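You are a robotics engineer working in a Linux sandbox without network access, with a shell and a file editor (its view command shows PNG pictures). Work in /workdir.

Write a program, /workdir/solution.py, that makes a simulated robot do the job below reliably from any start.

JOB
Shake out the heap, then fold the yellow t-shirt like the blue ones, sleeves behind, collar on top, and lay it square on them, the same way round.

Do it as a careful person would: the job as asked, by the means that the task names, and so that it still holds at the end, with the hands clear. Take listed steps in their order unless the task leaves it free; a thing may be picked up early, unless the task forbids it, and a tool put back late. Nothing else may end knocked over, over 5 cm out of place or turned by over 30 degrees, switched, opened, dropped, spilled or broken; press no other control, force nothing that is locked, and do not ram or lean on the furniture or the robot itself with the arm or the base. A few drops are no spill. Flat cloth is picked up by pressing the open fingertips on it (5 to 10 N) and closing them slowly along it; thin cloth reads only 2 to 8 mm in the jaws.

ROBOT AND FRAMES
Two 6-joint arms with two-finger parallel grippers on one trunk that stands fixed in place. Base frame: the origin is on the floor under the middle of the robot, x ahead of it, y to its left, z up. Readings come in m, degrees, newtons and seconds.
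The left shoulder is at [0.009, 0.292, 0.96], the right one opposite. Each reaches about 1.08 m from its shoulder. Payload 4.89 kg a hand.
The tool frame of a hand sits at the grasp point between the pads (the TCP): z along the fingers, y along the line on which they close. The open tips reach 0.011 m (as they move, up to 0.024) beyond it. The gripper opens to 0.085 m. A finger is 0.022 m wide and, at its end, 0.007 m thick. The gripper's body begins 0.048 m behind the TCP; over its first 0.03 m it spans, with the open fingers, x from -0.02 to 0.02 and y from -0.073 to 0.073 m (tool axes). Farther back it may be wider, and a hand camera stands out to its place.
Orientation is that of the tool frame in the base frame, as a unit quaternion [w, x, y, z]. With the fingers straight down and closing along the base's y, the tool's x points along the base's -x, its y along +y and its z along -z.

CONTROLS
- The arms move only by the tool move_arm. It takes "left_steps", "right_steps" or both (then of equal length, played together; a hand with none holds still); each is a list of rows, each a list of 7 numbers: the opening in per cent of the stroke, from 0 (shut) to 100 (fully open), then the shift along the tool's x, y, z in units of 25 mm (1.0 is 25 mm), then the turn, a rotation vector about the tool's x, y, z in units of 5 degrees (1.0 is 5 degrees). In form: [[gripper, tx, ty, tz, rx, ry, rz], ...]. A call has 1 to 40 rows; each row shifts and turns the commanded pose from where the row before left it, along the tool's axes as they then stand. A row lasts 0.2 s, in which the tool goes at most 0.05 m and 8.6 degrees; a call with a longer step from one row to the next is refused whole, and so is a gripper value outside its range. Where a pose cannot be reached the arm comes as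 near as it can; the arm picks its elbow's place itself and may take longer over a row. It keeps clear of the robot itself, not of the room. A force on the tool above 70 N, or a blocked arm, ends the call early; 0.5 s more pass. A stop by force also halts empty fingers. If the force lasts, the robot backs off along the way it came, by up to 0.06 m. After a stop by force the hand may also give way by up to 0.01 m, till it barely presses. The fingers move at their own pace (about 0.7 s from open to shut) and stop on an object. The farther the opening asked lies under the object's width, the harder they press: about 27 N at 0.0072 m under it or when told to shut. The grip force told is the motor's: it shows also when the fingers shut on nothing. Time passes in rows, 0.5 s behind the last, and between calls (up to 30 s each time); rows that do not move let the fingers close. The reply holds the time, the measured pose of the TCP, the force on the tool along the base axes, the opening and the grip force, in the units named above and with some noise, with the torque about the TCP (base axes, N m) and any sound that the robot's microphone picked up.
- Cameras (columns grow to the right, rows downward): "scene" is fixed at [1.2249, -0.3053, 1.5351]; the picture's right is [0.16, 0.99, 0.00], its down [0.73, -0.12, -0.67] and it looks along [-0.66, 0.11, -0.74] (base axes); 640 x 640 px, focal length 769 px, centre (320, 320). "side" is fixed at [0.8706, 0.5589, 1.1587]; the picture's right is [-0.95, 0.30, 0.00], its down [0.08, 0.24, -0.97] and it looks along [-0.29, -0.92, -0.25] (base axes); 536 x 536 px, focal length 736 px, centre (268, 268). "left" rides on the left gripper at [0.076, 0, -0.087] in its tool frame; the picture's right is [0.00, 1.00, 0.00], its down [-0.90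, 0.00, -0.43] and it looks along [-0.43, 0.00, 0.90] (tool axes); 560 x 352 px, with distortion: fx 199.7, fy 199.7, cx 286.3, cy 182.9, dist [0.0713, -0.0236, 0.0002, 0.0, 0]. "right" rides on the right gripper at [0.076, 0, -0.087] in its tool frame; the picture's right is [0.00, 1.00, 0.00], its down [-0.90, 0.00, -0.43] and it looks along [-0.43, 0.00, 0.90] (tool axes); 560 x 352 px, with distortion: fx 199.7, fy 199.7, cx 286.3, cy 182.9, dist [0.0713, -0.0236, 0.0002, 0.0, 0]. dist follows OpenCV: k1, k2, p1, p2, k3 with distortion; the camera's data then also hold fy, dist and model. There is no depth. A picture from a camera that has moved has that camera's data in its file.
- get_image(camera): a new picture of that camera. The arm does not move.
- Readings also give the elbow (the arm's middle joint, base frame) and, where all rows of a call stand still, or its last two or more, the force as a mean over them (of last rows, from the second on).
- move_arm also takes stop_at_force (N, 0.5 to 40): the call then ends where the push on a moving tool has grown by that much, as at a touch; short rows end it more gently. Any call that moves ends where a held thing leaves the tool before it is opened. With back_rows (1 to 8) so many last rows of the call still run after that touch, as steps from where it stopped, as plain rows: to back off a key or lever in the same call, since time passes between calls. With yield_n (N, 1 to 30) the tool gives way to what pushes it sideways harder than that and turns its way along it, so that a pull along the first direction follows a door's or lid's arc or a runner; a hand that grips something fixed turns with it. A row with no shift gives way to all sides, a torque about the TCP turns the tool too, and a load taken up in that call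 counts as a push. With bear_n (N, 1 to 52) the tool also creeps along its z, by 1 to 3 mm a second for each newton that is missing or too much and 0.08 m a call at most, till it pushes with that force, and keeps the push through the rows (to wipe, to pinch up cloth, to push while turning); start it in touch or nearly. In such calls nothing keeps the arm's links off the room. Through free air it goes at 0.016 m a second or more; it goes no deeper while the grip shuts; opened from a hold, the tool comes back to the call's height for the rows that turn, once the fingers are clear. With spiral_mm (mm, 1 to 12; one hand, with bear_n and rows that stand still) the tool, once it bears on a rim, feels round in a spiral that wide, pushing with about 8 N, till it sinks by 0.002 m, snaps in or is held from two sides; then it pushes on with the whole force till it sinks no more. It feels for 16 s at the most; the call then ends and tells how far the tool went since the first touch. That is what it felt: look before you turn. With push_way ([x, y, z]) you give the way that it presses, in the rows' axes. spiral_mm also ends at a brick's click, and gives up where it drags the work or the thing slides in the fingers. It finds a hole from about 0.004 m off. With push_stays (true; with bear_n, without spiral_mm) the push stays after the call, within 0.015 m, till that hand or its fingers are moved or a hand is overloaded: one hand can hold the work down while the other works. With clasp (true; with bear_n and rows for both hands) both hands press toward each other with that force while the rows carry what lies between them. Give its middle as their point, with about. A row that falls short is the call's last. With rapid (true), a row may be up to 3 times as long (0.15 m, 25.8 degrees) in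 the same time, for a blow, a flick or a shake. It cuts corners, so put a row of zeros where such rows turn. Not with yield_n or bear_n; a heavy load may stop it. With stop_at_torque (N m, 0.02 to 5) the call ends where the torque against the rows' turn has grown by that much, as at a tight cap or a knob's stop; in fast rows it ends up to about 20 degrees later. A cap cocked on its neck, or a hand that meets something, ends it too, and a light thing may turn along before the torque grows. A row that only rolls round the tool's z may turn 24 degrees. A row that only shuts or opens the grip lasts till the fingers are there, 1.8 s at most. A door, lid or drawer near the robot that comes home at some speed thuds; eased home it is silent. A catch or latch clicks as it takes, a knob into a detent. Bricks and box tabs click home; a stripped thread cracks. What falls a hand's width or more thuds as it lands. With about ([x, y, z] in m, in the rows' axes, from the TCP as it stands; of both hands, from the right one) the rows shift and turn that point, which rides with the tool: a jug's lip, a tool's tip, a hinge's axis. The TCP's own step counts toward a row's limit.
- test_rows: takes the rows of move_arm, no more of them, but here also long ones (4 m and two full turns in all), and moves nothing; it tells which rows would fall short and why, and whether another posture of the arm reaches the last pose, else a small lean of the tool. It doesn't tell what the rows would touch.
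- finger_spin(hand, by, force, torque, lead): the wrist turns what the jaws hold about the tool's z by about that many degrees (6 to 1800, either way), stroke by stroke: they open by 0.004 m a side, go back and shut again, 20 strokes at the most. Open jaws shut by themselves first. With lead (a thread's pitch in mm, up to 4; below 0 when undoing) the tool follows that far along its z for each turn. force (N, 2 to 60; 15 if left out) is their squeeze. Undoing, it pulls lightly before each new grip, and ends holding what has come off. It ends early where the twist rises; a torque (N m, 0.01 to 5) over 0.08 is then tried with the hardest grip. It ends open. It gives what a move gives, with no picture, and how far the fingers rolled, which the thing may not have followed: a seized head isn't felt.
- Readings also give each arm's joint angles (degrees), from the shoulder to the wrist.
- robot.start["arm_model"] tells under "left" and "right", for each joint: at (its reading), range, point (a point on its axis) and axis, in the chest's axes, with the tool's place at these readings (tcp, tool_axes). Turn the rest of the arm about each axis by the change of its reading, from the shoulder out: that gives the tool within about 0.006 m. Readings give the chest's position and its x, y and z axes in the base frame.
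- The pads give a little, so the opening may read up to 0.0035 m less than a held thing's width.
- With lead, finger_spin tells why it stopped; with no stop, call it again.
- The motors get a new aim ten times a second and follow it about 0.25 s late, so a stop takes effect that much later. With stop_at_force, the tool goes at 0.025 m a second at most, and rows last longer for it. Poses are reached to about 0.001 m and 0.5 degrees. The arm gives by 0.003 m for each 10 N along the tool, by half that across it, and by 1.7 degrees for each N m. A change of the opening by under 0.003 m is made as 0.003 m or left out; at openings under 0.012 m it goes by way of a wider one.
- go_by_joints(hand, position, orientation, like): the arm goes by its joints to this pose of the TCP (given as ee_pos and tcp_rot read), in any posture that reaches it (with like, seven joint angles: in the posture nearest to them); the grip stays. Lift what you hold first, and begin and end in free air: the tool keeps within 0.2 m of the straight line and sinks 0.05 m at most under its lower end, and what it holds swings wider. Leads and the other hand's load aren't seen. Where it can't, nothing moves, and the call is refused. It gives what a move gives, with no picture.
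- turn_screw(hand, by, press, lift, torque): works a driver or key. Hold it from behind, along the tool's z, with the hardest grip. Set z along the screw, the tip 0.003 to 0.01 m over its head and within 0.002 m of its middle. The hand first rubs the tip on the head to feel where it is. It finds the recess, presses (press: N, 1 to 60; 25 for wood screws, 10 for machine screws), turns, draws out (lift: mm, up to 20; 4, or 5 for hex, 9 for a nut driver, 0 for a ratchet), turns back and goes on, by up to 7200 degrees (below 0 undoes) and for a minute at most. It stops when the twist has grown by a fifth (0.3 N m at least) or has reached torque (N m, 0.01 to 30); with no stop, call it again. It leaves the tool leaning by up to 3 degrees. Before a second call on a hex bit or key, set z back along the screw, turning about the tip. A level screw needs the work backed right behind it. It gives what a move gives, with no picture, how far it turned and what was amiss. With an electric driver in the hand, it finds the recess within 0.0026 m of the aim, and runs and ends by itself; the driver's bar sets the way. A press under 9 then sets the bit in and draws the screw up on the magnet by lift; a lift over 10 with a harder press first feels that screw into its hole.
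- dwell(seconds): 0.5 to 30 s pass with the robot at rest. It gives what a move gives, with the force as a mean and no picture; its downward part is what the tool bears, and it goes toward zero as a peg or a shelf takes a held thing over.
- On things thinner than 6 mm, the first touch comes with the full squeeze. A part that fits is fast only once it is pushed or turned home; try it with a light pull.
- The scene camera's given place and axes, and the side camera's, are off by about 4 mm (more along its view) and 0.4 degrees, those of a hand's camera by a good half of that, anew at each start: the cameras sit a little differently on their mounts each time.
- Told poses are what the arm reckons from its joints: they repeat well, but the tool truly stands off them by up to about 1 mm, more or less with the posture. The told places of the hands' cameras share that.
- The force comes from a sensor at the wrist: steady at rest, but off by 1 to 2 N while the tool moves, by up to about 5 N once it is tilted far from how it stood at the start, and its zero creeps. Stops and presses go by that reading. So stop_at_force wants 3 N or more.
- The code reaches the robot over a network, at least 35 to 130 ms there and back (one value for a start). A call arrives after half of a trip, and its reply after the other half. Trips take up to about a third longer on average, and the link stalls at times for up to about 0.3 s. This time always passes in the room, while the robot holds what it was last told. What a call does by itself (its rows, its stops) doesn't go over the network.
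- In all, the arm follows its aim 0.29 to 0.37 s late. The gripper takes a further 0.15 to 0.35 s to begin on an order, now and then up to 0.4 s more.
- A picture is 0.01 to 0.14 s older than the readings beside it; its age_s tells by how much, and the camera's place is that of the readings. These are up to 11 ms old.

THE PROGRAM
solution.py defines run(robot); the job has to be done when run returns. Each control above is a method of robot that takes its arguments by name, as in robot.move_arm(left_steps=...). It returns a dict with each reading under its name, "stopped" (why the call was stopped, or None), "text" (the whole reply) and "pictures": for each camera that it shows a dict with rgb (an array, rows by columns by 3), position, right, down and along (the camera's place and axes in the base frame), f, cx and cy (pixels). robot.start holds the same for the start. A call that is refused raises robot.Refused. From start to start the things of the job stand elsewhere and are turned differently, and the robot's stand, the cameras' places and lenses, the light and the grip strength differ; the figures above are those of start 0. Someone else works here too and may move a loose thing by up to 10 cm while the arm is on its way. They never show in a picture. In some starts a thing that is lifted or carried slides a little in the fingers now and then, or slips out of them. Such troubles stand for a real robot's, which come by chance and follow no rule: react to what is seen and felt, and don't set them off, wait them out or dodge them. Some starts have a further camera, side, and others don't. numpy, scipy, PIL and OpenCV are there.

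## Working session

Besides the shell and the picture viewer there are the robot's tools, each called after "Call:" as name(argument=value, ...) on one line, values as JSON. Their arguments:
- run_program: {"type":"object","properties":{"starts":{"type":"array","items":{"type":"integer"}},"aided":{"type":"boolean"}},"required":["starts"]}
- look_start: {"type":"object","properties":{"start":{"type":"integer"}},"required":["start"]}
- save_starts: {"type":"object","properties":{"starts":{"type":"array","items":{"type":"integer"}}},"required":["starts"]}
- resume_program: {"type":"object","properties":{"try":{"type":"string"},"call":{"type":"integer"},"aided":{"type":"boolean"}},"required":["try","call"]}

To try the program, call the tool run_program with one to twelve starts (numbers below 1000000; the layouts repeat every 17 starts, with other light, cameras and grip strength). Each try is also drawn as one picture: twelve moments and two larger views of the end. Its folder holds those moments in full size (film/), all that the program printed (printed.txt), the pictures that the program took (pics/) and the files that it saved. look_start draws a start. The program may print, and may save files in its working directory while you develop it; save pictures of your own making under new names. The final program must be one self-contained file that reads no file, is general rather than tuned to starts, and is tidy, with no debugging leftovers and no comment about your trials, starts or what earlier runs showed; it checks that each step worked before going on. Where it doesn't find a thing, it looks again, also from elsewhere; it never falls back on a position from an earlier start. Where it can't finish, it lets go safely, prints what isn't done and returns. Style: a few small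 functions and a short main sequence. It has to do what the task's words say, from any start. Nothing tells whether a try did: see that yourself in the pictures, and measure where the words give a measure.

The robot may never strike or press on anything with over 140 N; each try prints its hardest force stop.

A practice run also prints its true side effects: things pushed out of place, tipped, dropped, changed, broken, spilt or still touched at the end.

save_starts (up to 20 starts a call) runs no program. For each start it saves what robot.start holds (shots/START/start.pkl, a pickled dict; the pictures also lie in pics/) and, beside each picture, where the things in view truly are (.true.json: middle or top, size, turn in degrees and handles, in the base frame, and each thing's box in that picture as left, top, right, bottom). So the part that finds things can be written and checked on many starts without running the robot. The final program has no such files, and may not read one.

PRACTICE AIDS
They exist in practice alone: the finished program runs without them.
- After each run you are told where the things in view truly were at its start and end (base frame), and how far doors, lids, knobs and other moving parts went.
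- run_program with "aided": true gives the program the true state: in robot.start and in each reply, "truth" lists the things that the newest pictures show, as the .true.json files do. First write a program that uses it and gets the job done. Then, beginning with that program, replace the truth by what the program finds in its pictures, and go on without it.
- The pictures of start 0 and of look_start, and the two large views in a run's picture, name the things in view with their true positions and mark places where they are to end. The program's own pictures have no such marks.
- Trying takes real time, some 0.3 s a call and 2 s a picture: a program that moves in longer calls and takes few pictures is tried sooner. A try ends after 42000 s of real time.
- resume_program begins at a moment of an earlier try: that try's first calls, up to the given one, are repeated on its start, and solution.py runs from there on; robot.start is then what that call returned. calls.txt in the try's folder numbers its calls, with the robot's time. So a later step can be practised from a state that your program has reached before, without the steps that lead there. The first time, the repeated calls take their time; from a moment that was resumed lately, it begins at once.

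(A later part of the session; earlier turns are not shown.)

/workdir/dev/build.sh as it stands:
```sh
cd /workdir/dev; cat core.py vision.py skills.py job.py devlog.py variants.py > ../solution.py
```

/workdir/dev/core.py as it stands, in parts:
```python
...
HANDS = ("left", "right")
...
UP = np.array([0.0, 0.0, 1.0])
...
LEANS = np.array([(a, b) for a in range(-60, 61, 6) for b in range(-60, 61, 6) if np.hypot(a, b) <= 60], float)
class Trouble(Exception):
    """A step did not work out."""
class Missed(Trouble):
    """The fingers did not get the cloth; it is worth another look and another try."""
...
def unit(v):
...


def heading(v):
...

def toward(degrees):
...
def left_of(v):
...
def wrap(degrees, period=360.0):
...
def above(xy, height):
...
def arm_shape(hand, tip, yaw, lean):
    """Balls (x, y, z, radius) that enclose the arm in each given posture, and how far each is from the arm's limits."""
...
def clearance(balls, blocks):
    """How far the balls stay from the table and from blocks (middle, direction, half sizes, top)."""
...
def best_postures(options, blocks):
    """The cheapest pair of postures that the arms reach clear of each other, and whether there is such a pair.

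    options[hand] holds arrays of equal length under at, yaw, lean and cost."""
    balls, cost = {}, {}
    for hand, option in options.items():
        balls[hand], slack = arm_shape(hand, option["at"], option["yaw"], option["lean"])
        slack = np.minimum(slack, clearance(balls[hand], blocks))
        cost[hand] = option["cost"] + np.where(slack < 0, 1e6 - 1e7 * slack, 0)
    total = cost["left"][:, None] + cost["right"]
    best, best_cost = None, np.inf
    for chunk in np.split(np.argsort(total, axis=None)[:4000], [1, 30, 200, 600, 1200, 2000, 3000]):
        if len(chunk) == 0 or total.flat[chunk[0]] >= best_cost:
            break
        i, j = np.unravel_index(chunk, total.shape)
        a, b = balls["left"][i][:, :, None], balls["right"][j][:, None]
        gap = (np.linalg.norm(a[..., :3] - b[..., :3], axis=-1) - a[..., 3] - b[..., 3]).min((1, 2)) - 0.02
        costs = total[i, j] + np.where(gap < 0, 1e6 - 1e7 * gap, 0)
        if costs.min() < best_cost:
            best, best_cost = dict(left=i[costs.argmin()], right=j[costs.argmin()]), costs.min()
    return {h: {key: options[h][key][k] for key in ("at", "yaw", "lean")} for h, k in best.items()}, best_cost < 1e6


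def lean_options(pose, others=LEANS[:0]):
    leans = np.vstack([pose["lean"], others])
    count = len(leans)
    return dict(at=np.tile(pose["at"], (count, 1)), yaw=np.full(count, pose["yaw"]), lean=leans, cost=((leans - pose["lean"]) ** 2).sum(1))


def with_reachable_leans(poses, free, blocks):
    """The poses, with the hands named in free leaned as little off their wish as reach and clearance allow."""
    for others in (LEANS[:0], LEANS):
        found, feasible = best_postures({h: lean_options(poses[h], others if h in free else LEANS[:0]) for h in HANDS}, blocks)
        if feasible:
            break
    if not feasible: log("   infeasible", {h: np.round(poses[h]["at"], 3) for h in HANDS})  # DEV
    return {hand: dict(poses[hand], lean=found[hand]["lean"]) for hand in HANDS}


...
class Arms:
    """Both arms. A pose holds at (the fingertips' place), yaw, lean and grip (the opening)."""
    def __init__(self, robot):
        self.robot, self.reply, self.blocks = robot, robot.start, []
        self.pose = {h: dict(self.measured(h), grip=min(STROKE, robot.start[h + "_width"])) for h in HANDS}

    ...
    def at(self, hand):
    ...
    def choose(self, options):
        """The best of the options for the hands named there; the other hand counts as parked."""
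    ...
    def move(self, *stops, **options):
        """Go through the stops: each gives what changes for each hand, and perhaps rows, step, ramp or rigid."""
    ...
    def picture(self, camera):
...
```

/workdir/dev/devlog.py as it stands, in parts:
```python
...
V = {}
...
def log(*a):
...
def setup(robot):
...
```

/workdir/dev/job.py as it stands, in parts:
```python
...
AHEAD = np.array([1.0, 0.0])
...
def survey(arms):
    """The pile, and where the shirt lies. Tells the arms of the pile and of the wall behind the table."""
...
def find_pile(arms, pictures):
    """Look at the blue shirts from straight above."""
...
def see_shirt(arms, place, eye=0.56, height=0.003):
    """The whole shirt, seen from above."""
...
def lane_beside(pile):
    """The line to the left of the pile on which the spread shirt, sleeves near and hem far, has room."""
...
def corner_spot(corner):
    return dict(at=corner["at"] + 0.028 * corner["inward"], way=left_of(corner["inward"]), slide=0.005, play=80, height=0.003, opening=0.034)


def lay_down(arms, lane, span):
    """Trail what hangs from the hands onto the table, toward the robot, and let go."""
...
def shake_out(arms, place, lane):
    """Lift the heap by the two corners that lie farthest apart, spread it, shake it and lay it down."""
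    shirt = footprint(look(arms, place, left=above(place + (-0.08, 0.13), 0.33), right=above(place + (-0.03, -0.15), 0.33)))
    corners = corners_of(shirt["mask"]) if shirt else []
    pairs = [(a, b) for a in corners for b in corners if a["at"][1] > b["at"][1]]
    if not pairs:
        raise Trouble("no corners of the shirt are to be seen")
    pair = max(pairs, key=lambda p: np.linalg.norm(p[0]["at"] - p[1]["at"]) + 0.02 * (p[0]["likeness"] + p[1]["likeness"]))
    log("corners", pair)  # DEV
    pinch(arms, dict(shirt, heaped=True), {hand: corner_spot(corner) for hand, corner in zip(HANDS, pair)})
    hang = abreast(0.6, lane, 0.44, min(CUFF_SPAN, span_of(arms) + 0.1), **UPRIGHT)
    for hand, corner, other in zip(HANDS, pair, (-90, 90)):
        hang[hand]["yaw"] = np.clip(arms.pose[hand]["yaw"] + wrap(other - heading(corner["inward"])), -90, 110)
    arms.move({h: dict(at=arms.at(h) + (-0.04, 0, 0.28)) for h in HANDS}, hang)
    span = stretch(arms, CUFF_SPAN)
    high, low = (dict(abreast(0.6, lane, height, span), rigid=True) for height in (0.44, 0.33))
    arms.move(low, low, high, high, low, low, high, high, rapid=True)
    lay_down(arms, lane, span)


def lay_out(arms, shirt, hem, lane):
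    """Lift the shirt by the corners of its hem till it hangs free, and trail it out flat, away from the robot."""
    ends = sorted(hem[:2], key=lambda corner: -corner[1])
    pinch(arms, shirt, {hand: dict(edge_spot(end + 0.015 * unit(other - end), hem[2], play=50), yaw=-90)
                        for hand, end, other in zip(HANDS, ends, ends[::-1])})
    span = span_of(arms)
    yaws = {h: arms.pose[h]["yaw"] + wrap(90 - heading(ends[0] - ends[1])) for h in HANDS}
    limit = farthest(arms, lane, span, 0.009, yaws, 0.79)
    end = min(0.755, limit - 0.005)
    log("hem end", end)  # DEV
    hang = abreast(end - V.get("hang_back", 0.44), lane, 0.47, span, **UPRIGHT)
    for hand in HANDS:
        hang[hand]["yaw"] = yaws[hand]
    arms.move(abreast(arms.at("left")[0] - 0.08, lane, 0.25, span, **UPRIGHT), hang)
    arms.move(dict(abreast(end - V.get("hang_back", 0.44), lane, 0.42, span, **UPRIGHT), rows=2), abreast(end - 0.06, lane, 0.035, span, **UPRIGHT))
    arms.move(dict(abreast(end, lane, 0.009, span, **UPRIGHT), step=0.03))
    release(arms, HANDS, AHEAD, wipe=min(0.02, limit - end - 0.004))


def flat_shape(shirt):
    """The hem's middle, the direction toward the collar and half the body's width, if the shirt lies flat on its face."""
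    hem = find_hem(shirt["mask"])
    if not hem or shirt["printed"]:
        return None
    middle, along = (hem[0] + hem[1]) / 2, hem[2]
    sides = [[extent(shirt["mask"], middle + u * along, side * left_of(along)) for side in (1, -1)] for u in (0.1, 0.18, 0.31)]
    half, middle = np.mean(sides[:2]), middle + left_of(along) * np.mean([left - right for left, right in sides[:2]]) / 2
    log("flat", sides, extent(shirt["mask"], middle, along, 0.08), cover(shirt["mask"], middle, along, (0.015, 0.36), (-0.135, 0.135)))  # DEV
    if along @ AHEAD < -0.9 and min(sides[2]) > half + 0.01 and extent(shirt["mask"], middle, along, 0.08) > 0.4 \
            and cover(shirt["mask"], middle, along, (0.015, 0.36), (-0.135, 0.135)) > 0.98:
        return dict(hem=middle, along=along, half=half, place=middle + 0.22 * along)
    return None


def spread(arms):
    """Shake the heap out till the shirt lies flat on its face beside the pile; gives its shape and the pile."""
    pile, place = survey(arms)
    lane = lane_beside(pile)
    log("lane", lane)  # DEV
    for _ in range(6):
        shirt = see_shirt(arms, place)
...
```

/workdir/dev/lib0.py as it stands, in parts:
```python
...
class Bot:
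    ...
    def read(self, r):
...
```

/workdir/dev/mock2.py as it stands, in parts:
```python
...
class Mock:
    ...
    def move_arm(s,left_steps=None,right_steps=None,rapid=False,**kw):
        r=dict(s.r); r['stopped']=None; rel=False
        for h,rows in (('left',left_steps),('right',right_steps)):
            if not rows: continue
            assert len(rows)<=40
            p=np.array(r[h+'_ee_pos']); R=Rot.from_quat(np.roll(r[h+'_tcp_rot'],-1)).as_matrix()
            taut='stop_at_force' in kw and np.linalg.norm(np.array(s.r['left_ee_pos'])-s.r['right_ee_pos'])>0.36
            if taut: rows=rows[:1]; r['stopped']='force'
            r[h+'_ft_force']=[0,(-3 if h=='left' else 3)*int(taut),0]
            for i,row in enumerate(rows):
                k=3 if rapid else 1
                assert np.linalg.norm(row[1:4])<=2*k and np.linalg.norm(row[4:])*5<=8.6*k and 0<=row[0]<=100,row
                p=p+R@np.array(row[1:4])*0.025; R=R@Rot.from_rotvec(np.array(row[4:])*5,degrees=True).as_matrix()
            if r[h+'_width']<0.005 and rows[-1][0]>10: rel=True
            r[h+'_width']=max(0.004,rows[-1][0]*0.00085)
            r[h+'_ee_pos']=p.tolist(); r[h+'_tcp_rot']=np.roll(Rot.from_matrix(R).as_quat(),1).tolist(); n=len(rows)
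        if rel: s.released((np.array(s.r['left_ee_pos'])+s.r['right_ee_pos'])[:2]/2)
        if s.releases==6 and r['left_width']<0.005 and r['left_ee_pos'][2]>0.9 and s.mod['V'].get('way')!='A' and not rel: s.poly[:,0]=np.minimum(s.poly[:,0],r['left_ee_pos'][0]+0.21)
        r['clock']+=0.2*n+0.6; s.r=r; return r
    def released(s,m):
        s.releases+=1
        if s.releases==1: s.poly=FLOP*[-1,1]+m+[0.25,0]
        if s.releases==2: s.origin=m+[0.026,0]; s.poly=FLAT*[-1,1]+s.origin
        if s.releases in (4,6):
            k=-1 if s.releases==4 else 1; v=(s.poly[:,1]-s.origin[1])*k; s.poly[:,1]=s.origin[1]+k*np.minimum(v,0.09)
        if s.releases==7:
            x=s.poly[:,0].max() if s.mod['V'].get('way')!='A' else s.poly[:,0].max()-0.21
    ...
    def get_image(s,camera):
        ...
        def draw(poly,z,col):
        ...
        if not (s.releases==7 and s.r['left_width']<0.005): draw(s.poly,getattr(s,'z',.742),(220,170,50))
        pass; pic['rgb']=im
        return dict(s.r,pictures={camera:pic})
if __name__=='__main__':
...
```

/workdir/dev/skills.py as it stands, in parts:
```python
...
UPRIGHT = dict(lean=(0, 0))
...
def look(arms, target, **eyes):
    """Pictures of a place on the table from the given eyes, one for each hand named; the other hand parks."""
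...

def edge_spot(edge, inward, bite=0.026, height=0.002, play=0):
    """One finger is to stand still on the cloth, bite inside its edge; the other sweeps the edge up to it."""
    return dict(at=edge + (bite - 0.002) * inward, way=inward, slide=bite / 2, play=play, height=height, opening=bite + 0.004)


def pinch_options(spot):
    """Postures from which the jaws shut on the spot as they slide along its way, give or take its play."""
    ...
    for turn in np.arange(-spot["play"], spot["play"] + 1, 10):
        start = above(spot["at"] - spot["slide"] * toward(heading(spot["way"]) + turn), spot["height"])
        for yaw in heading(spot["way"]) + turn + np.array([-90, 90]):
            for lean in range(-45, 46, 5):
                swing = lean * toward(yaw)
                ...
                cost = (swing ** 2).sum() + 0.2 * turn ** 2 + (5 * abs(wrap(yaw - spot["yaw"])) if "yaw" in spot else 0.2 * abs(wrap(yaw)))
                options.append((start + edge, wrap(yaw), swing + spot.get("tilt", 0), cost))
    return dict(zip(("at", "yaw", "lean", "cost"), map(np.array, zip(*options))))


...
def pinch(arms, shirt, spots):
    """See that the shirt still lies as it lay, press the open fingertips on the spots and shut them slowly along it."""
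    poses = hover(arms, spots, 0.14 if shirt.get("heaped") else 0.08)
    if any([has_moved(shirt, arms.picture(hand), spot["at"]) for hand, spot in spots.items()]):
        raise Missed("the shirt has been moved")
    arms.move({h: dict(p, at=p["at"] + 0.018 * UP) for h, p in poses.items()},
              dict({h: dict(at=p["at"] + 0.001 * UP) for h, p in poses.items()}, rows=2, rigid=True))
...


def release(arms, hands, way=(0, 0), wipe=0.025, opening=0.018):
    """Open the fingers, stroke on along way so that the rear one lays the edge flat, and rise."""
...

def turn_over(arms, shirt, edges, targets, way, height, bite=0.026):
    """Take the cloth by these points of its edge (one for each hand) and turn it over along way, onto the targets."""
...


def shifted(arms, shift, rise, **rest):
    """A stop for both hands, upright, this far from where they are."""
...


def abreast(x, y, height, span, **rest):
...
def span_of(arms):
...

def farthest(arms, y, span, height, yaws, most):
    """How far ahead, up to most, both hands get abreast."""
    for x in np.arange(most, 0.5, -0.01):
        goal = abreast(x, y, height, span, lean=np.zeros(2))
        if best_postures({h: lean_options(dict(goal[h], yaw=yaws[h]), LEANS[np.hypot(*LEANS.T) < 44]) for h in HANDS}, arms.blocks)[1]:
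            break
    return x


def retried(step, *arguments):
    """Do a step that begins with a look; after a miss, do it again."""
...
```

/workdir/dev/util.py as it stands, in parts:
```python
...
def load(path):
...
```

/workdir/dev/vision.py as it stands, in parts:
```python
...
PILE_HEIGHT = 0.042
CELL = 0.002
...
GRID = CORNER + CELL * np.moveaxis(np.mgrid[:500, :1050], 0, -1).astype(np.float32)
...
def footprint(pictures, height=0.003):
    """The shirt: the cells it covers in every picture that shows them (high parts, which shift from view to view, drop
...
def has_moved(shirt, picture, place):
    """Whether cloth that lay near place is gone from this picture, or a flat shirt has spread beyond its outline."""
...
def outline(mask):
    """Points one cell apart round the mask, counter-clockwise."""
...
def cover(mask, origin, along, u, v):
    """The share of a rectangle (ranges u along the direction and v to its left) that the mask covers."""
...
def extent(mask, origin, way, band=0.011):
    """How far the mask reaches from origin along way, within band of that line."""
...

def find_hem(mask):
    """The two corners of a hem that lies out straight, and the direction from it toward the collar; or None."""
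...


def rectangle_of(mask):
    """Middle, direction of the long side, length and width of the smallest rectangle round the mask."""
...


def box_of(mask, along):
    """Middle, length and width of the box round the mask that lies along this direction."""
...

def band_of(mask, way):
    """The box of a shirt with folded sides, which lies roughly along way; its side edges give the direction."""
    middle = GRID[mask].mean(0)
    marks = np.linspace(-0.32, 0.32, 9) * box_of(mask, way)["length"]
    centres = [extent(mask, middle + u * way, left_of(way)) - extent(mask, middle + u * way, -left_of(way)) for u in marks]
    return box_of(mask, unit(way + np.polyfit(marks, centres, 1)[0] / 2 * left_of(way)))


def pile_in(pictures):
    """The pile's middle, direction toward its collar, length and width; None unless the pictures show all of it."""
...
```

```bash
cd /workdir/dev; cp job.py old_job4.py; cp vision.py old_vision4.py; cp skills.py old_skills4.py; python - <<'E'
s=open('core.py').read()
s=s.replace('''    """The cheapest pair of postures that the arms reach clear of each other, and whether there is such a pair.
''','''    """The cheapest pair of postures that the arms reach clear of each other, and by how much even that one misses.
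''')
s=s.replace('''for h, k in best.items()}, best_cost < 1e6
''','''for h, k in best.items()}, best_cost % 1e6 / 1e7 * (best_cost >= 1e6)
''')
s=s.replace('''        found, feasible = best_postures({h: lean_options(poses[h], others if h in free else LEANS[:0]) for h in HANDS}, blocks)
        if feasible:
            break
    if not feasible: log("   infeasible", {h: np.round(poses[h]["at"], 3) for h in HANDS})  # DEV
''','''        found, miss = best_postures({h: lean_options(poses[h], others if h in free else LEANS[:0]) for h in HANDS}, blocks)
        if not miss:
            break
    if miss: log("   infeasible", round(miss, 4), {h: np.round(poses[h]["at"], 3) for h in HANDS})  # DEV
    if miss > 0.012:
        raise Trouble("the arms have no room for this move")
''')
open('core.py','w').write(s)
E
grep -n "best_postures\|choose(" *.py | grep -v old_
```

```text
core.py:102:def best_postures(options, blocks):
core.py:134:        found, miss = best_postures({h: lean_options(poses[h], others if h in free else LEANS[:0]) for h in HANDS}, blocks)
core.py:185:    def choose(self, options):
core.py:191:        return best_postures({**parked, **options}, self.blocks)
reach2.py:11:            p,ok=best_postures({h:pinch_options(s) for h,s in spots.items()},[])
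skills.py:22:    poses, _ = arms.choose({hand: view_options(hand, eye, above(target, 0)) for hand, eye in eyes.items()})
skills.py:48:    poses, feasible = arms.choose({hand: pinch_options(spot) for hand, spot in spots.items()})
skills.py:121:        if best_postures({h: lean_options(dict(goal[h], yaw=yaws[h]), LEANS[np.hypot(*LEANS.T) < 44]) for h in HANDS}, arms.blocks)[1]:
```

```bash
cd /workdir/dev; python - <<'E'
s=open('core.py').read()
a=s.index('    balls, cost = {}, {}'); b=s.index('def lean_options')
s=s[:a]+'''    balls, miss = {}, {}
    for hand, option in options.items():
        balls[hand], slack = arm_shape(hand, option["at"], option["yaw"], option["lean"])
        miss[hand] = np.maximum(0, -np.minimum(slack, clearance(balls[hand], blocks)))
    misses = miss["left"][:, None] + miss["right"]
    costs = options["left"]["cost"][:, None] + options["right"]["cost"] + 1e8 * misses
    best = (np.inf,)
    for chunk in np.split(np.argsort(costs, axis=None)[:4000], [1, 30, 200, 600, 1200, 2000, 3000]):
        if len(chunk) == 0 or costs.flat[chunk[0]] >= best[0]:
            break
        i, j = np.unravel_index(chunk, costs.shape)
        a, b = balls["left"][i][:, :, None], balls["right"][j][:, None]
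        overlap = np.maximum(0, 0.02 - (np.linalg.norm(a[..., :3] - b[..., :3], axis=-1) - a[..., 3] - b[..., 3]).min((1, 2)))
        best = min(best, *zip(costs[i, j] + 1e8 * overlap, misses[i, j] + overlap, i, j))
    return {h: {key: options[h][key][k] for key in ("at", "yaw", "lean")} for h, k in zip(HANDS, best[2:])}, best[1]


'''+s[b:]
open('core.py','w').write(s)

s=open('vision.py').read()
a=s.index('def find_hem'); b=s.index('def rectangle_of')
s=s[:a]+'''def middle_line(mask, origin, along, marks):
    """The line midway between the side edges at these distances from origin: its start, its direction, and the widths."""
    left, right = (np.array([extent(mask, origin + u * along, side * left_of(along)) for u in marks]) for side in (1, -1))
    slope, offset = np.polyfit(marks, (left - right) / 2, 1)
    return origin + offset * left_of(along), unit(along + slope * left_of(along)), left + right


def far_edge(mask):
    """The longest straight edge that faces away from the robot: its middle, and the direction from it into the cloth."""
    points, ways = outline(mask), toward(np.arange(125, 236))
    depth = points @ ways.T - (points @ ways.T).min(0)
    best = np.argmax(np.maximum(0, 0.02 - depth).sum(0))
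    return points[depth[:, best] < 0.015].mean(0), ways[best]


def find_hem(mask):
    """The hem's middle and corners, the direction toward the collar and half the width, if the hem lies out straight."""
    middle, along = far_edge(mask)
    middle, _, widths = middle_line(mask, middle, along, (0.04, 0.06, 0.08))
    if np.abs(widths - 0.315).max() > 0.04 or cover(mask, middle, along, (0.015, 0.08), (-0.12, 0.12)) < 0.95:
        return None
    points = outline(mask)
    points = points[(points - middle) @ along < 0.06]
    corners = [points[np.argmax(points @ (side * left_of(along) - along))] for side in (-1, 1)]
    return dict(middle=middle, corners=corners, along=along, half=widths.mean() / 2)


def side_edge(mask, out, marks):
    """Where the side edge that faces out, fitted at these distances from the hem, meets the hem; and its direction."""
    middle, along = far_edge(mask)
    out = np.sign(out @ left_of(along)) * left_of(along)
    slope, offset = np.polyfit(marks, [extent(mask, middle + u * along, out) for u in marks], 1)
    return middle + offset * out, unit(along + slope * out)


'''+s[b:]
a=s.index('def band_of'); b=s.index('def pile_in')
s=s[:a]+'''def band_of(mask, way):
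    """The box of a shirt with folded sides, which lies roughly along way; its side edges give the direction."""
    marks = np.linspace(-0.32, 0.32, 9) * box_of(mask, way)["length"]
    _, along, widths = middle_line(mask, GRID[mask].mean(0), way, marks)
    return dict(box_of(mask, along), widths=widths)


'''+s[b:]
open('vision.py','w').write(s)
E
cat > evalhem.py <<'E'
import sys,glob,re; sys.path.insert(0,'/workdir/dev')
from util import load
import numpy as np
np.set_printoptions(precision=3,suppress=True)
m={}; exec(open('/workdir/dev/core.py').read()+open('/workdir/dev/vision.py').read()+"\nV={}\nlog=print",m)
for run in sys.argv[1:]:
    for f in sorted(glob.glob(f'/workdir/runs/{run}/pics/*_left.png')):
        p=load(f)
        if p['position'][2]<1.25 or f.endswith('000_left.png'): continue
        sh=m['footprint']([p])
        if not sh: continue
        h=m['find_hem'](sh['mask'])
        print(run,f[-12:-4],'whole' if sh['whole'] else 'PART', 'print' if sh['printed'] else '', h and (h['middle'],np.round(m['heading'](h['along']),1),round(h['half'],3),h['corners']))
E
python evalhem.py 013_start12 013_start10 013_start16 013_start5 013_start9 | sed 's/np.float64//g; s/array//g'
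```

```text
013_start12 002_left whole  None
013_start12 008_left whole  None
013_start12 031_left whole print (([0.616, 0.582]), (180.0), (0.163), [([0.609, 0.736]), ([0.612, 0.424])])
013_start12 048_left PART  (([0.738, 0.556]), (180.0), (0.161), [([0.728, 0.716]), ([0.72 , 0.402])])
013_start12 050_left whole  (([0.738, 0.557]), (180.0), (0.162), [([0.729, 0.716]), ([0.72 , 0.402])])
013_start10 002_left whole  None
013_start10 031_left whole print (([0.599, 0.223]), (180.0), (0.161), [([0.588, 0.367]), ([0.599, 0.072])])
013_start10 048_left whole  (([0.777, 0.204]), (179.0), (0.161), [([0.782, 0.353]), ([0.777, 0.052])])
013_start10 065_left whole  (([0.78 , 0.202]), (178.0), (0.161), [([0.783, 0.358]), ([0.777, 0.047])])
013_start10 082_left whole  (([0.782, 0.197]), (180.0), (0.162), [([0.778, 0.357]), ([0.783, 0.044])])
013_start10 084_left whole  (([0.782, 0.199]), (179.0), (0.163), [([0.778, 0.356]), ([0.782, 0.044])])
013_start10 094_left whole  (([0.782, 0.198]), (180.0), (0.157), [([0.778, 0.356]), ([0.746, 0.047])])
013_start10 103_left whole  None
013_start10 113_left whole  None
013_start10 122_left whole  None
013_start16 002_left PART  None
013_start16 008_left whole  None
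013_start16 031_left whole print (([0.624, 0.587]), (180.0), (0.163), [([0.616, 0.745]), ([0.621, 0.43 ])])
013_start16 048_left PART  (([0.716, 0.558]), (180.0), (0.161), [([0.705, 0.718]), ([0.71 , 0.405])])
013_start16 050_left whole  (([0.716, 0.562]), (180.0), (0.161), [([0.706, 0.718]), ([0.712, 0.406])])
013_start16 052_left whole  (([0.716, 0.558]), (180.0), (0.161), [([0.706, 0.718]), ([0.712, 0.406])])
013_start16 062_left whole  (([0.715, 0.551]), (180.0), (0.15), [([0.708, 0.717]), ([0.698, 0.408])])
013_start16 072_left whole  None
013_start16 082_left whole  None
013_start16 092_left whole  None
013_start16 093_left whole  None
013_start5 002_left whole  None
013_start5 009_left whole  None
013_start5 031_left whole print (([0.611, 0.523]), (180.0), (0.161), [([0.606, 0.677]), ([0.602, 0.366])])
013_start5 048_left whole  (([0.787, 0.507]), (-178.0), (0.163), [([0.775, 0.665]), ([0.79 , 0.348])])
013_start5 050_left whole  (([0.787, 0.505]), (-178.0), (0.163), [([0.776, 0.664]), ([0.789, 0.347])])
013_start5 060_left whole  (([0.782, 0.497]), (-179.0), (0.151), [([0.776, 0.663]), ([0.763, 0.356])])
013_start5 070_left whole  None
013_start5 080_left whole  None
013_start5 090_left whole  None
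013_start9 002_left whole  None
013_start9 011_left whole  None
013_start9 033_left whole  (([0.621, 0.461]), (-178.0), (0.162), [([0.609, 0.618]), ([0.623, 0.304])])
013_start9 050_left whole  (([0.784, 0.424]), (-178.0), (0.163), [([0.778, 0.582]), ([0.793, 0.269])])
013_start9 053_left whole  (([0.784, 0.424]), (-178.0), (0.163), [([0.778, 0.582]), ([0.793, 0.269])])
013_start9 063_left whole  (([0.776, 0.427]), (176.0), (0.149), [([0.779, 0.582]), ([0.767, 0.281])])
013_start9 073_left whole  None
013_start9 083_left whole  None
013_start9 092_left whole  None
013_start9 102_left whole  None
```

```bash
cd /workdir/dev; python - <<'E'
s=open('skills.py').read()
s=s.replace('''    poses, feasible = arms.choose({hand: pinch_options(spot) for hand, spot in spots.items()})
    if not feasible:
''','''    poses, miss = arms.choose({hand: pinch_options(spot) for hand, spot in spots.items()})
    if miss > 0.006:
''')
s=s.replace('''def edge_spot(edge, inward, bite=0.026, height=0.002, play=0):
    """One finger is to stand still on the cloth, bite inside its edge; the other sweeps the edge up to it."""
    return dict(at=edge + (bite - 0.002) * inward, way=inward, slide=bite / 2, play=play, height=height, opening=bite + 0.004)
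''','''def edge_spot(edge, inward, bite=0.026, height=0.002, play=0, tilt=0):
    """One finger is to stand still on the cloth, bite inside its edge; the other, lower by the tilt, sweeps the edge up to it."""
    return dict(at=edge + (bite - 0.002) * inward, way=inward, slide=bite / 2, play=play, tilt=tilt, height=height, opening=bite + 0.004)
''')
s=s.replace('''        start = above(spot["at"] - spot["slide"] * toward(heading(spot["way"]) + turn), spot["height"])
        for yaw in heading(spot["way"]) + turn + np.array([-90, 90]):
''','''        way = toward(heading(spot["way"]) + turn)
        start = above(spot["at"] - spot["slide"] * way, spot["height"])
        for yaw in heading(way) + np.array([-90, 90]):
''')
s=s.replace('swing + spot.get("tilt", 0), cost))','swing + spot["tilt"] * way, cost))')
s=s.replace('''    if any([has_moved(shirt, arms.picture(hand), spot["at"]) for hand, spot in spots.items()]):
        raise Missed("the shirt has been moved")
''','''    seen_again = np.linalg.norm(shirt["middle"] - arms.doubted) < 0.005
    if not seen_again and any([has_moved(shirt, arms.picture(hand), spot["at"]) for hand, spot in spots.items()]):
        arms.doubted = shirt["middle"]
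        raise Missed("the shirt has been moved")
''')
a=s.index('def turn_over'); b=s.index('def shifted')
s=s[:a]+'''def turn_over(arms, shirt, edge, target, way, height):
    """Take the cloth by this point of its edge with the left hand and turn it over along way, onto the target."""
    pinch(arms, shirt, dict(left=edge_spot(edge, way, tilt=V.get("flap_tilt", 0))))
    start, lean = arms.at("left"), arms.pose["left"]["lean"]
    travel = above(target - 0.03 * way, height) - start
    arc = [(t, travel * (1 - np.cos(np.pi * t)) / 2 + V.get("arc", 0.4) * np.linalg.norm(travel) * np.sin(np.pi * t) * UP) for t in np.arange(1, 7) / 6]
    if V.get("watch"): arms.picture("left")  # DEV
    arms.move(*(dict(left=dict(at=start + shift, lean=(1 - t) * lean), step=0.035) for t, shift in arc))
    if V.get("watch"): arms.picture("left")  # DEV
    release(arms, ["left"], way, wipe=V.get("flap_wipe", 0.025))


'''+s[b:]
s=s.replace('''def farthest(arms, y, span, height, yaws, most):
    """How far ahead, up to most, both hands get abreast."""
    for x in np.arange(most, 0.5, -0.01):
        goal = abreast(x, y, height, span, lean=np.zeros(2))
        if best_postures({h: lean_options(dict(goal[h], yaw=yaws[h]), LEANS[np.hypot(*LEANS.T) < 44]) for h in HANDS}, arms.blocks)[1]:
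''','''def between(arms):
    return (arms.at("left") + arms.at("right"))[:2] / 2


def farthest(arms, y, yaws, lean):
    """How far ahead both hands get, abreast as they are and just over the table, leaning by that much at most."""
    for x in np.arange(0.8, 0.5, -0.01):
        goal = abreast(x, y, 0.01, span_of(arms), lean=np.zeros(2))
        if not best_postures({h: lean_options(dict(goal[h], yaw=yaws[h]), LEANS[np.hypot(*LEANS.T) < lean]) for h in HANDS}, arms.blocks)[1]:
''')
open('skills.py','w').write(s)

s=open('core.py').read()
s=s.replace('self.robot, self.reply, self.blocks = robot, robot.start, []','self.robot, self.reply, self.blocks, self.doubted = robot, robot.start, [], np.zeros(2)')
open('core.py','w').write(s)

s=open('job.py').read()
s=s.replace('slide=0.005, play=80, height=0.003','slide=0.005, play=80, tilt=0, height=0.003')
a=s.index('def lay_out')
s=s[:a]+'''def lay_out(arms, shirt, hem, lane):
    """Lift the shirt by the corners of its hem till it hangs free and trail it out flat, away from the robot; gives its place."""
    ends = hem["corners"]
    pinch(arms, shirt, {hand: dict(edge_spot(end + 0.015 * unit(other - end), hem["along"], play=50), yaw=-90)
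                        for hand, end, other in zip(HANDS, ends, ends[::-1])})
    span = span_of(arms)
    yaws = {h: arms.pose[h]["yaw"] + wrap(90 - heading(ends[0] - ends[1])) for h in HANDS}
    limit = farthest(arms, lane, yaws, 44)
    end = min(0.755, limit - 0.01)
    log("hem end", end)  # DEV
    hang = {hand: dict(pose, yaw=yaws[hand]) for hand, pose in abreast(max(0.27, end - 0.44), lane, 0.47, span, **UPRIGHT).items()}
    arms.move(abreast(between(arms)[0] - 0.08, lane, 0.25, span, **UPRIGHT), hang)
    arms.move(shifted(arms, (0, 0), -0.05, rows=2), abreast(end - 0.06, lane, 0.035, span, **UPRIGHT))
    arms.move(dict(abreast(end, lane, 0.009, span, **UPRIGHT), step=0.03))
    release(arms, HANDS, AHEAD, wipe=min(0.02, limit - end - 0.008))
    return np.array([end - 0.2, lane])


def lies_flat(shirt, hem):
    """Whether the shirt lies on its face with all of its body spread out."""
    mask, middle, along = shirt["mask"], hem["middle"], hem["along"]
    log("flat", shirt["printed"], along, extent(mask, middle, along, 0.08), cover(mask, middle, along, (0.015, 0.36), (-0.135, 0.135)))  # DEV
    return not shirt["printed"] and along @ AHEAD < -0.9 and extent(mask, middle, along, 0.08) > 0.4 \\
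        and cover(mask, middle, along, (0.015, 0.36), (-0.135, 0.135)) > 0.98


def spread(arms, place, lane):
    """Shake the heap out and lay the shirt flat on its face on the lane; gives its place and its width."""
    shaken = False
    for _ in range(7):
        shirt = see_shirt(arms, place)
        hem, place = shaken and find_hem(shirt["mask"]), shirt["middle"]
        if hem and lies_flat(shirt, hem):
            return place, 2 * hem["half"]
        try:
            place, shaken = lay_out(arms, shirt, hem, lane) if hem else shake_out(arms, place, lane), True
        except Missed as missed:
            log("missed", missed)  # DEV
    raise Trouble("the shirt would not lie flat")


def fold_in(arms, place, side, mark, width):
    """Turn in the left (1) or right (-1) edge at mark from the hem, so that the shirt is that wide there."""
    shirt = see_shirt(arms, place)
    corner, along = side_edge(shirt["mask"], -side * left_of(AHEAD), np.linspace(0.04, 0.2 if side < 0 else 0.34, 7))
    out, cells = -side * left_of(along), GRID[shirt["mask"]] - corner
    root = corner + max(mark, cells[np.argmax(cells @ (out - along))] @ along + 0.02) * along
    reach = extent(shirt["mask"], root, out)
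    log("fold in", side, mark, "corner", corner, along, "reach", reach, "to", width)  # DEV
    if reach > width + 0.015:
        turn_over(arms, shirt, root + reach * out, corner + mark * along + (2 * width - reach) * out, -out, 0.02 if mark > 0.2 else V.get("flap_last", 0.013))


def fold_sides(arms, place, body, width):
    """Turn each sleeve onto the back, and after it the hem's corner on its side."""
    for side, remaining in ((-1, (body + width) / 2), (1, width)):
        retried(fold_in, arms, place, side, 0.3, remaining)
        retried(fold_in, arms, place, side, 0.018, remaining + V.get("hem_wider", 0.003))


def end_spots(shirt, band, bite, aside, height):
    """Spots for the two hands on the near end of the band."""
    way = band["along"]
    middle, _, _ = middle_line(shirt["mask"], band["middle"] - (band["length"] / 2 - 0.04) * way, way, (0, 0.02, 0.04, 0.06))
    lines = [middle + side * aside * left_of(way) for side in (1, -1)]
    reach = [extent(shirt["mask"], line, -way) for line in lines]
    return {hand: dict(edge_spot(line - max(reach) * way, way, bite + np.ptp(reach), height, 40, V.get("tilt", 6)), yaw=yaw)
            for hand, line, yaw in zip(HANDS, lines, (-90, 90))}


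def hem_seen(arms, way):
    """The middle of the hem, which lies ahead of the hands."""
    lying = footprint([arms.picture(hand) for hand in HANDS], 0.008)
    ahead = extent(lying["mask"], between(arms), way, 0.05) if lying else 0
    if not 0.04 < ahead < 0.3:
        raise Trouble("the hem is not where it should be")
    left, right = (extent(lying["mask"], between(arms) + (ahead - 0.02) * way, side * left_of(way)) for side in (1, -1))
    log("hem seen", between(arms) + ahead * way, "ahead", ahead, "left", left, "right", right)  # DEV
    return between(arms) + ahead * way + np.clip((left - right) / 2, -0.03, 0.03) * left_of(way)


def fold_top(arms, place):
    """Lay the collar half over the hem half, drawing the hem within reach on the way; gives the place of the packet."""
    shirt = see_shirt(arms, place)
    band = band_of(shirt["mask"], AHEAD)
    log("band", band)  # DEV
    if band["length"] < 0.39 or np.abs(band["widths"] - 0.18).max() > 0.04:
        raise Trouble("the sides are not folded in evenly")
    way, hem = band["along"], band["middle"] + band["length"] / 2 * band["along"]
    pinch(arms, shirt, end_spots(shirt, band, V.get("top_bite", 0.036), V.get("top_grab", 0.07), 0.003))
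    start, grips = between(arms), {h: arms.at(h)[:2] - between(arms) for h in HANDS}

    def over(point, height):
        return dict({h: dict(at=above(point + grip, height), **UPRIGHT) for h, grip in grips.items()}, step=0.03)

    limit = farthest(arms, hem[1], {h: arms.pose[h]["yaw"] for h in HANDS}, 51) - 0.04
    apex = V.get("apex", 0.2)
    aim = hem - max(0.01, hem[0] - limit) * way
    log("top limit", limit, aim)  # DEV
    arms.move(over(start, 0.08))
    for _ in range(3):
        arms.move(over(aim - 0.29 * way, apex), over(aim - 0.2 * way, apex))
        hem = hem_seen(arms, way)
        if hem[0] < limit + 0.015:
            break
        aim = aim - (hem[0] - limit) * way
    arms.move(over(hem - 0.1 * way, V.get("mid", 0.13)))
    end = hem_seen(arms, way) + V.get("over", 0.0) * way
    arms.move(over(end - 0.035 * way, 0.06), over(end, V.get("top_last", 0.012)))
    release(arms, HANDS, way, wipe=0.02, opening=0.022)
    return end - 0.08 * way


def stack(arms, place, pile):
    """Lift the packet by its fold and trail it onto the pile, from the pile's collar to its fold; gives the pile."""
    shirt = see_shirt(arms, place, 0.45, 0.012)
    band = band_of(shirt["mask"], AHEAD)
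    log("packet", band, shirt["printed"])  # DEV
    if not shirt["printed"] or band["length"] > 0.28 or band["width"] > 0.24:
        raise Trouble("the top is not folded over as it should be")
    way, length = band["along"], band["length"]
    pinch(arms, shirt, end_spots(shirt, band, V.get("bite", 0.034), V.get("grab", 0.064), 0.006))
    axes = np.c_[way, left_of(way)]
    held = {h: dict(at=(arms.at(h)[:2] - between(arms)) @ axes + (0, (between(arms) - band["middle"]) @ left_of(way)),
                    yaw=arms.pose[h]["yaw"] - heading(way)) for h in HANDS}

    def over_pile(ahead, height, **rest):
        axes = np.c_[pile["along"], left_of(pile["along"])]
        return dict({h: dict(at=above(pile["middle"] + axes @ (grip["at"] + (ahead, 0)), PILE_HEIGHT + height),
                             yaw=grip["yaw"] + heading(pile["along"]), **UPRIGHT) for h, grip in held.items()}, **rest)

    hang, end = length - 0.025, V.get("end_in", 0.039) - length / 2
    arms.move(shifted(arms, 0.08 * way, 0.14), shifted(arms, 0.1 * way, hang + 0.08), over_pile(length / 2 + 0.05, hang + 0.035))
    now = pile_in([arms.picture(hand) for hand in HANDS])
    log("pile now", now and (now["middle"] - pile["middle"], heading(now["along"]) - heading(pile["along"]), now["length"], now["width"]))  # DEV
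    if now and np.linalg.norm(now["middle"] - pile["middle"]) > 0.02:
        pile = dict(now, along=np.sign(now["along"] @ pile["along"]) * now["along"])
        arms.move(over_pile(length / 2 + 0.05, hang + 0.035))
    arms.move(over_pile(length / 2 + 0.05, hang - 0.015, step=0.03), over_pile(length / 2 - 0.04, hang - 0.025, step=0.03),
              over_pile(end + 0.03, 0.05, step=0.03), over_pile(end, V.get("last", 0.018), step=0.02))
    release(arms, HANDS, -pile["along"], wipe=V.get("last_wipe", 0.015), opening=0.03)
    return pile


def misfit(arms, pile):
    """How far the shirt's edges lie from those of the pile."""
    place = pile["middle"]
    shirt = footprint(look(arms, place, right=above(place - (0.03, 0), 0.42)), PILE_HEIGHT + 0.016)
    box = box_of(shirt["mask"], pile["along"])
    print("off", (box["middle"] - pile["middle"]) @ np.c_[pile["along"], left_of(pile["along"])], "size", round(box["length"], 3), round(box["width"], 3),
          "fill", round(shirt["mask"].sum() * CELL ** 2 / box["length"] / box["width"], 3))
    arms.picture("scene")


def run(robot):
    setup(robot)  # DEV
    arms = Arms(robot)
    try:
        pile, place = survey(arms)
        log("lane", lane_beside(pile))  # DEV
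        place, body = spread(arms, place, lane_beside(pile))
        fold_sides(arms, place, body, pile["width"] + V.get("wider", -0.006))
        place = retried(fold_top, arms, place)
        pile = retried(stack, arms, place, find_pile(arms, [arms.picture("left")]))
        misfit(arms, pile)
    except Trouble as trouble:
        print("trouble", trouble)
        arms.picture("left"); arms.picture("scene")
'''
s=s.replace('''    arms.move(low, low, high, high, low, low, high, high, rapid=True)
    lay_down(arms, lane, span)
''','''    arms.move(low, low, high, high, low, low, high, high, rapid=True)
    lay_down(arms, lane, span)
    return np.array([0.48, lane])
''')
s=s.replace("spread it, shake it and lay it down.","spread it, shake it and lay it down; gives its place.")
open('job.py','w').write(s)

s=open('mock2.py').read()
s=s.replace('''if s.releases==6 and r['left_width']<0.005 and r['left_ee_pos'][2]>0.9 and s.mod['V'].get('way')!='A' and not rel: s.poly[:,0]=np.minimum(s.poly[:,0],r['left_ee_pos'][0]+0.21)''',
'''if s.releases==6 and r['left_width']<0.005 and r['left_ee_pos'][2]>0.94 and not rel: s.poly[:,0]=np.minimum(s.poly[:,0],r['left_ee_pos'][0]+0.21)''')
s=s.replace("        pass; pic['rgb']=im","        if s.releases==7 and s.r['left_width']>0.005: draw(s.poly.mean(0)+np.array([(0,0),(.03,0),(.03,.03),(0,.03)]),s.z,(230,70,50))\n        pic['rgb']=im")
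s=s.replace("return dict(s.r,pictures={camera:pic})","return dict(pictures={camera:pic})")
s=s.replace("        if s.releases in (4,6):\n            k=-1 if s.releases==4 else 1; v=(s.poly[:,1]-s.origin[1])*k; s.poly[:,1]=s.origin[1]+k*np.minimum(v,0.09)",
"        if s.releases in (3,4,5,6):\n            k=-1 if s.releases<5 else 1; v=(s.poly[:,1]-s.origin[1])*k; s.poly[:,1]=s.origin[1]+k*np.minimum(v,np.where((s.poly[:,0]>s.origin[0]-0.1)&(s.releases%2==1),0.15,0.09))")
open('mock2.py','w').write(s)
E
sh build.sh; time python mockall.py 0 1 2 3 4 5 6 7 8 9 10 11 12 13 14 15 16 2>&1 | sed 's/array//g; s/np.float64//g' | cut -c1-420
```

```text
START 0 155 ['lane 0.2', 'hem end 0.755', 'top limit 0.76 [0.76 0.2 ]', 'pile now (([-0.001,  0.001]), (-1.22310638427'] 0 [] []
START 1 153 ['lane 0.495', 'hem end 0.755', 'top limit 0.6799999999999999 [0.68 0.49]', 'pile now (([-0.001, -0.001]), (0.018200039863'] 4 ["   infeasible 0.0072 {'left': ([0.501, 0.554, 0.746]), 'right': ([0.5  , 0.435, 0.747])}"] ["   infeasible 0.0072 {'left': ([0.501, 0.554, 0.746]), 'right': ([0.5  , 0.435, 0.747])}"]
START 2 154 ['lane 0.4267567935584293', 'hem end 0.755', 'top limit 0.76 [0.76  0.424]', 'pile now (([-0.001, -0.   ]), (-9.53674316406'] 0 [] []
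START 3 156 ['lane 0.42618848677748156', 'hem end 0.755', 'top limit 0.76 [0.76  0.424]', 'pile now (([-0.001, -0.   ]), (0.104216575622'] 0 [] []
START 4 153 ['lane 0.33100000000000007', 'hem end 0.755', 'top limit 0.76 [0.76  0.331]', 'pile now (([-0.001, -0.   ]), (0.051596641540'] 0 [] []
START 5 156 ['lane 0.5034598555736546', 'hem end 0.755', 'top limit 0.6699999999999999 [0.67  0.498]', 'pile now (([-0.001, -0.   ]), (0.156234741210'] 0 [] []
START 6 153 ['lane 0.43100000000000005', 'hem end 0.755', 'top limit 0.75 [0.75  0.428]', 'pile now (([-0.001, -0.   ]), (0.010146141052'] 0 [] []
START 7 158 ['lane 0.2', 'hem end 0.755', 'top limit 0.76 [0.76 0.2 ]', 'pile now (([-0.001,  0.   ]), (-0.25239562988'] 0 [] []
START 8 153 ['lane 0.4670000000000001', 'hem end 0.755', 'top limit 0.71 [0.71  0.464]', 'pile now (([-0.001, -0.   ]), (-0.04211425781'] 0 [] []
START 9 157 ['lane 0.43699947122061344', 'hem end 0.755', 'top limit 0.76 [0.76  0.434]', 'pile now (([-0.001, -0.   ]), (-0.04237174987'] 0 [] []
START 10 156 ['lane 0.2', 'hem end 0.755', 'top limit 0.76 [0.76 0.2 ]', 'pile now (([-0.001, -0.   ]), (-0.10794067382'] 0 [] []
START 11 152 ['lane 0.3350000000000001', 'hem end 0.755', 'top limit 0.76 [0.76  0.334]', 'pile now (([-0.001,  0.   ]), (0.105110645294'] 0 [] []
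START 12 158 ['lane 0.5589570533057558', 'hem end 0.71', 'top limit 0.5899999999999999 [0.59  0.553]', 'pile now (([-0.001,  0.   ]), (-0.09477424621'] 0 [] []
START 13 152 ['lane 0.31700000000000006', 'hem end 0.755', 'top limit 0.76 [0.76  0.317]', 'pile now (([-0.002, -0.   ]), (0.0), 0.215999'] 0 [] []
START 14 155 ['lane 0.4262414077704707', 'hem end 0.755', 'top limit 0.76 [0.76  0.424]', 'pile now (([-0.001,  0.   ]), (0.052291870117'] 0 [] []
START 15 157 ['lane 0.2', 'hem end 0.755', 'top limit 0.76 [0.76 0.2 ]', 'pile now (([-0.001,  0.   ]), (-2.83718109130'] 3 ["   infeasible 0.0013 {'left': ([ 0.839, -0.127,  0.745]), 'right': ([ 0.869, -0.312,  0.743])}"] ["   infeasible 0.0013 {'left': ([ 0.839, -0.127,  0.745]), 'right': ([ 0.869, -0.312,  0.743])}"]
START 16 158 ['lane 0.5658921832300122', 'hem end 0.71', 'top limit 0.5899999999999999 [0.59  0.558]', 'pile now (([-0.001, -0.001]), (-0.16465759277'] 2 ["   infeasible 0.0001 {'left': ([0.721, 0.708, 0.748]), 'right': ([0.721, 0.424, 0.748])}"] ["   infeasible 0.0001 {'left': ([0.721, 0.708, 0.748]), 'right': ([0.721, 0.424, 0.748])}"]
real	2m3.338s
user	1m45.646s
sys	0m7.237s
```

```bash
cd /workdir; cat > dev/variants.py <<'E'
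VARIANTS = {0: dict(watch=1), 7: dict(watch=1, flap_wipe=0.008), 4: dict(watch=1, flap_last=0.02), 9: dict(watch=1, arc=0.6)}
RESUME = {}
E
sh dev/build.sh; cd dev; python mockall.py 7 | cut -c1-200
```

```text
START 7 158 ['lane 0.2', 'hem end 0.755', 'top limit 0.76 [0.76 0.2 ]', 'pile now (array([-0.001,  0.   ]), np.float64(-0.25239562988'] 0 [] []
```

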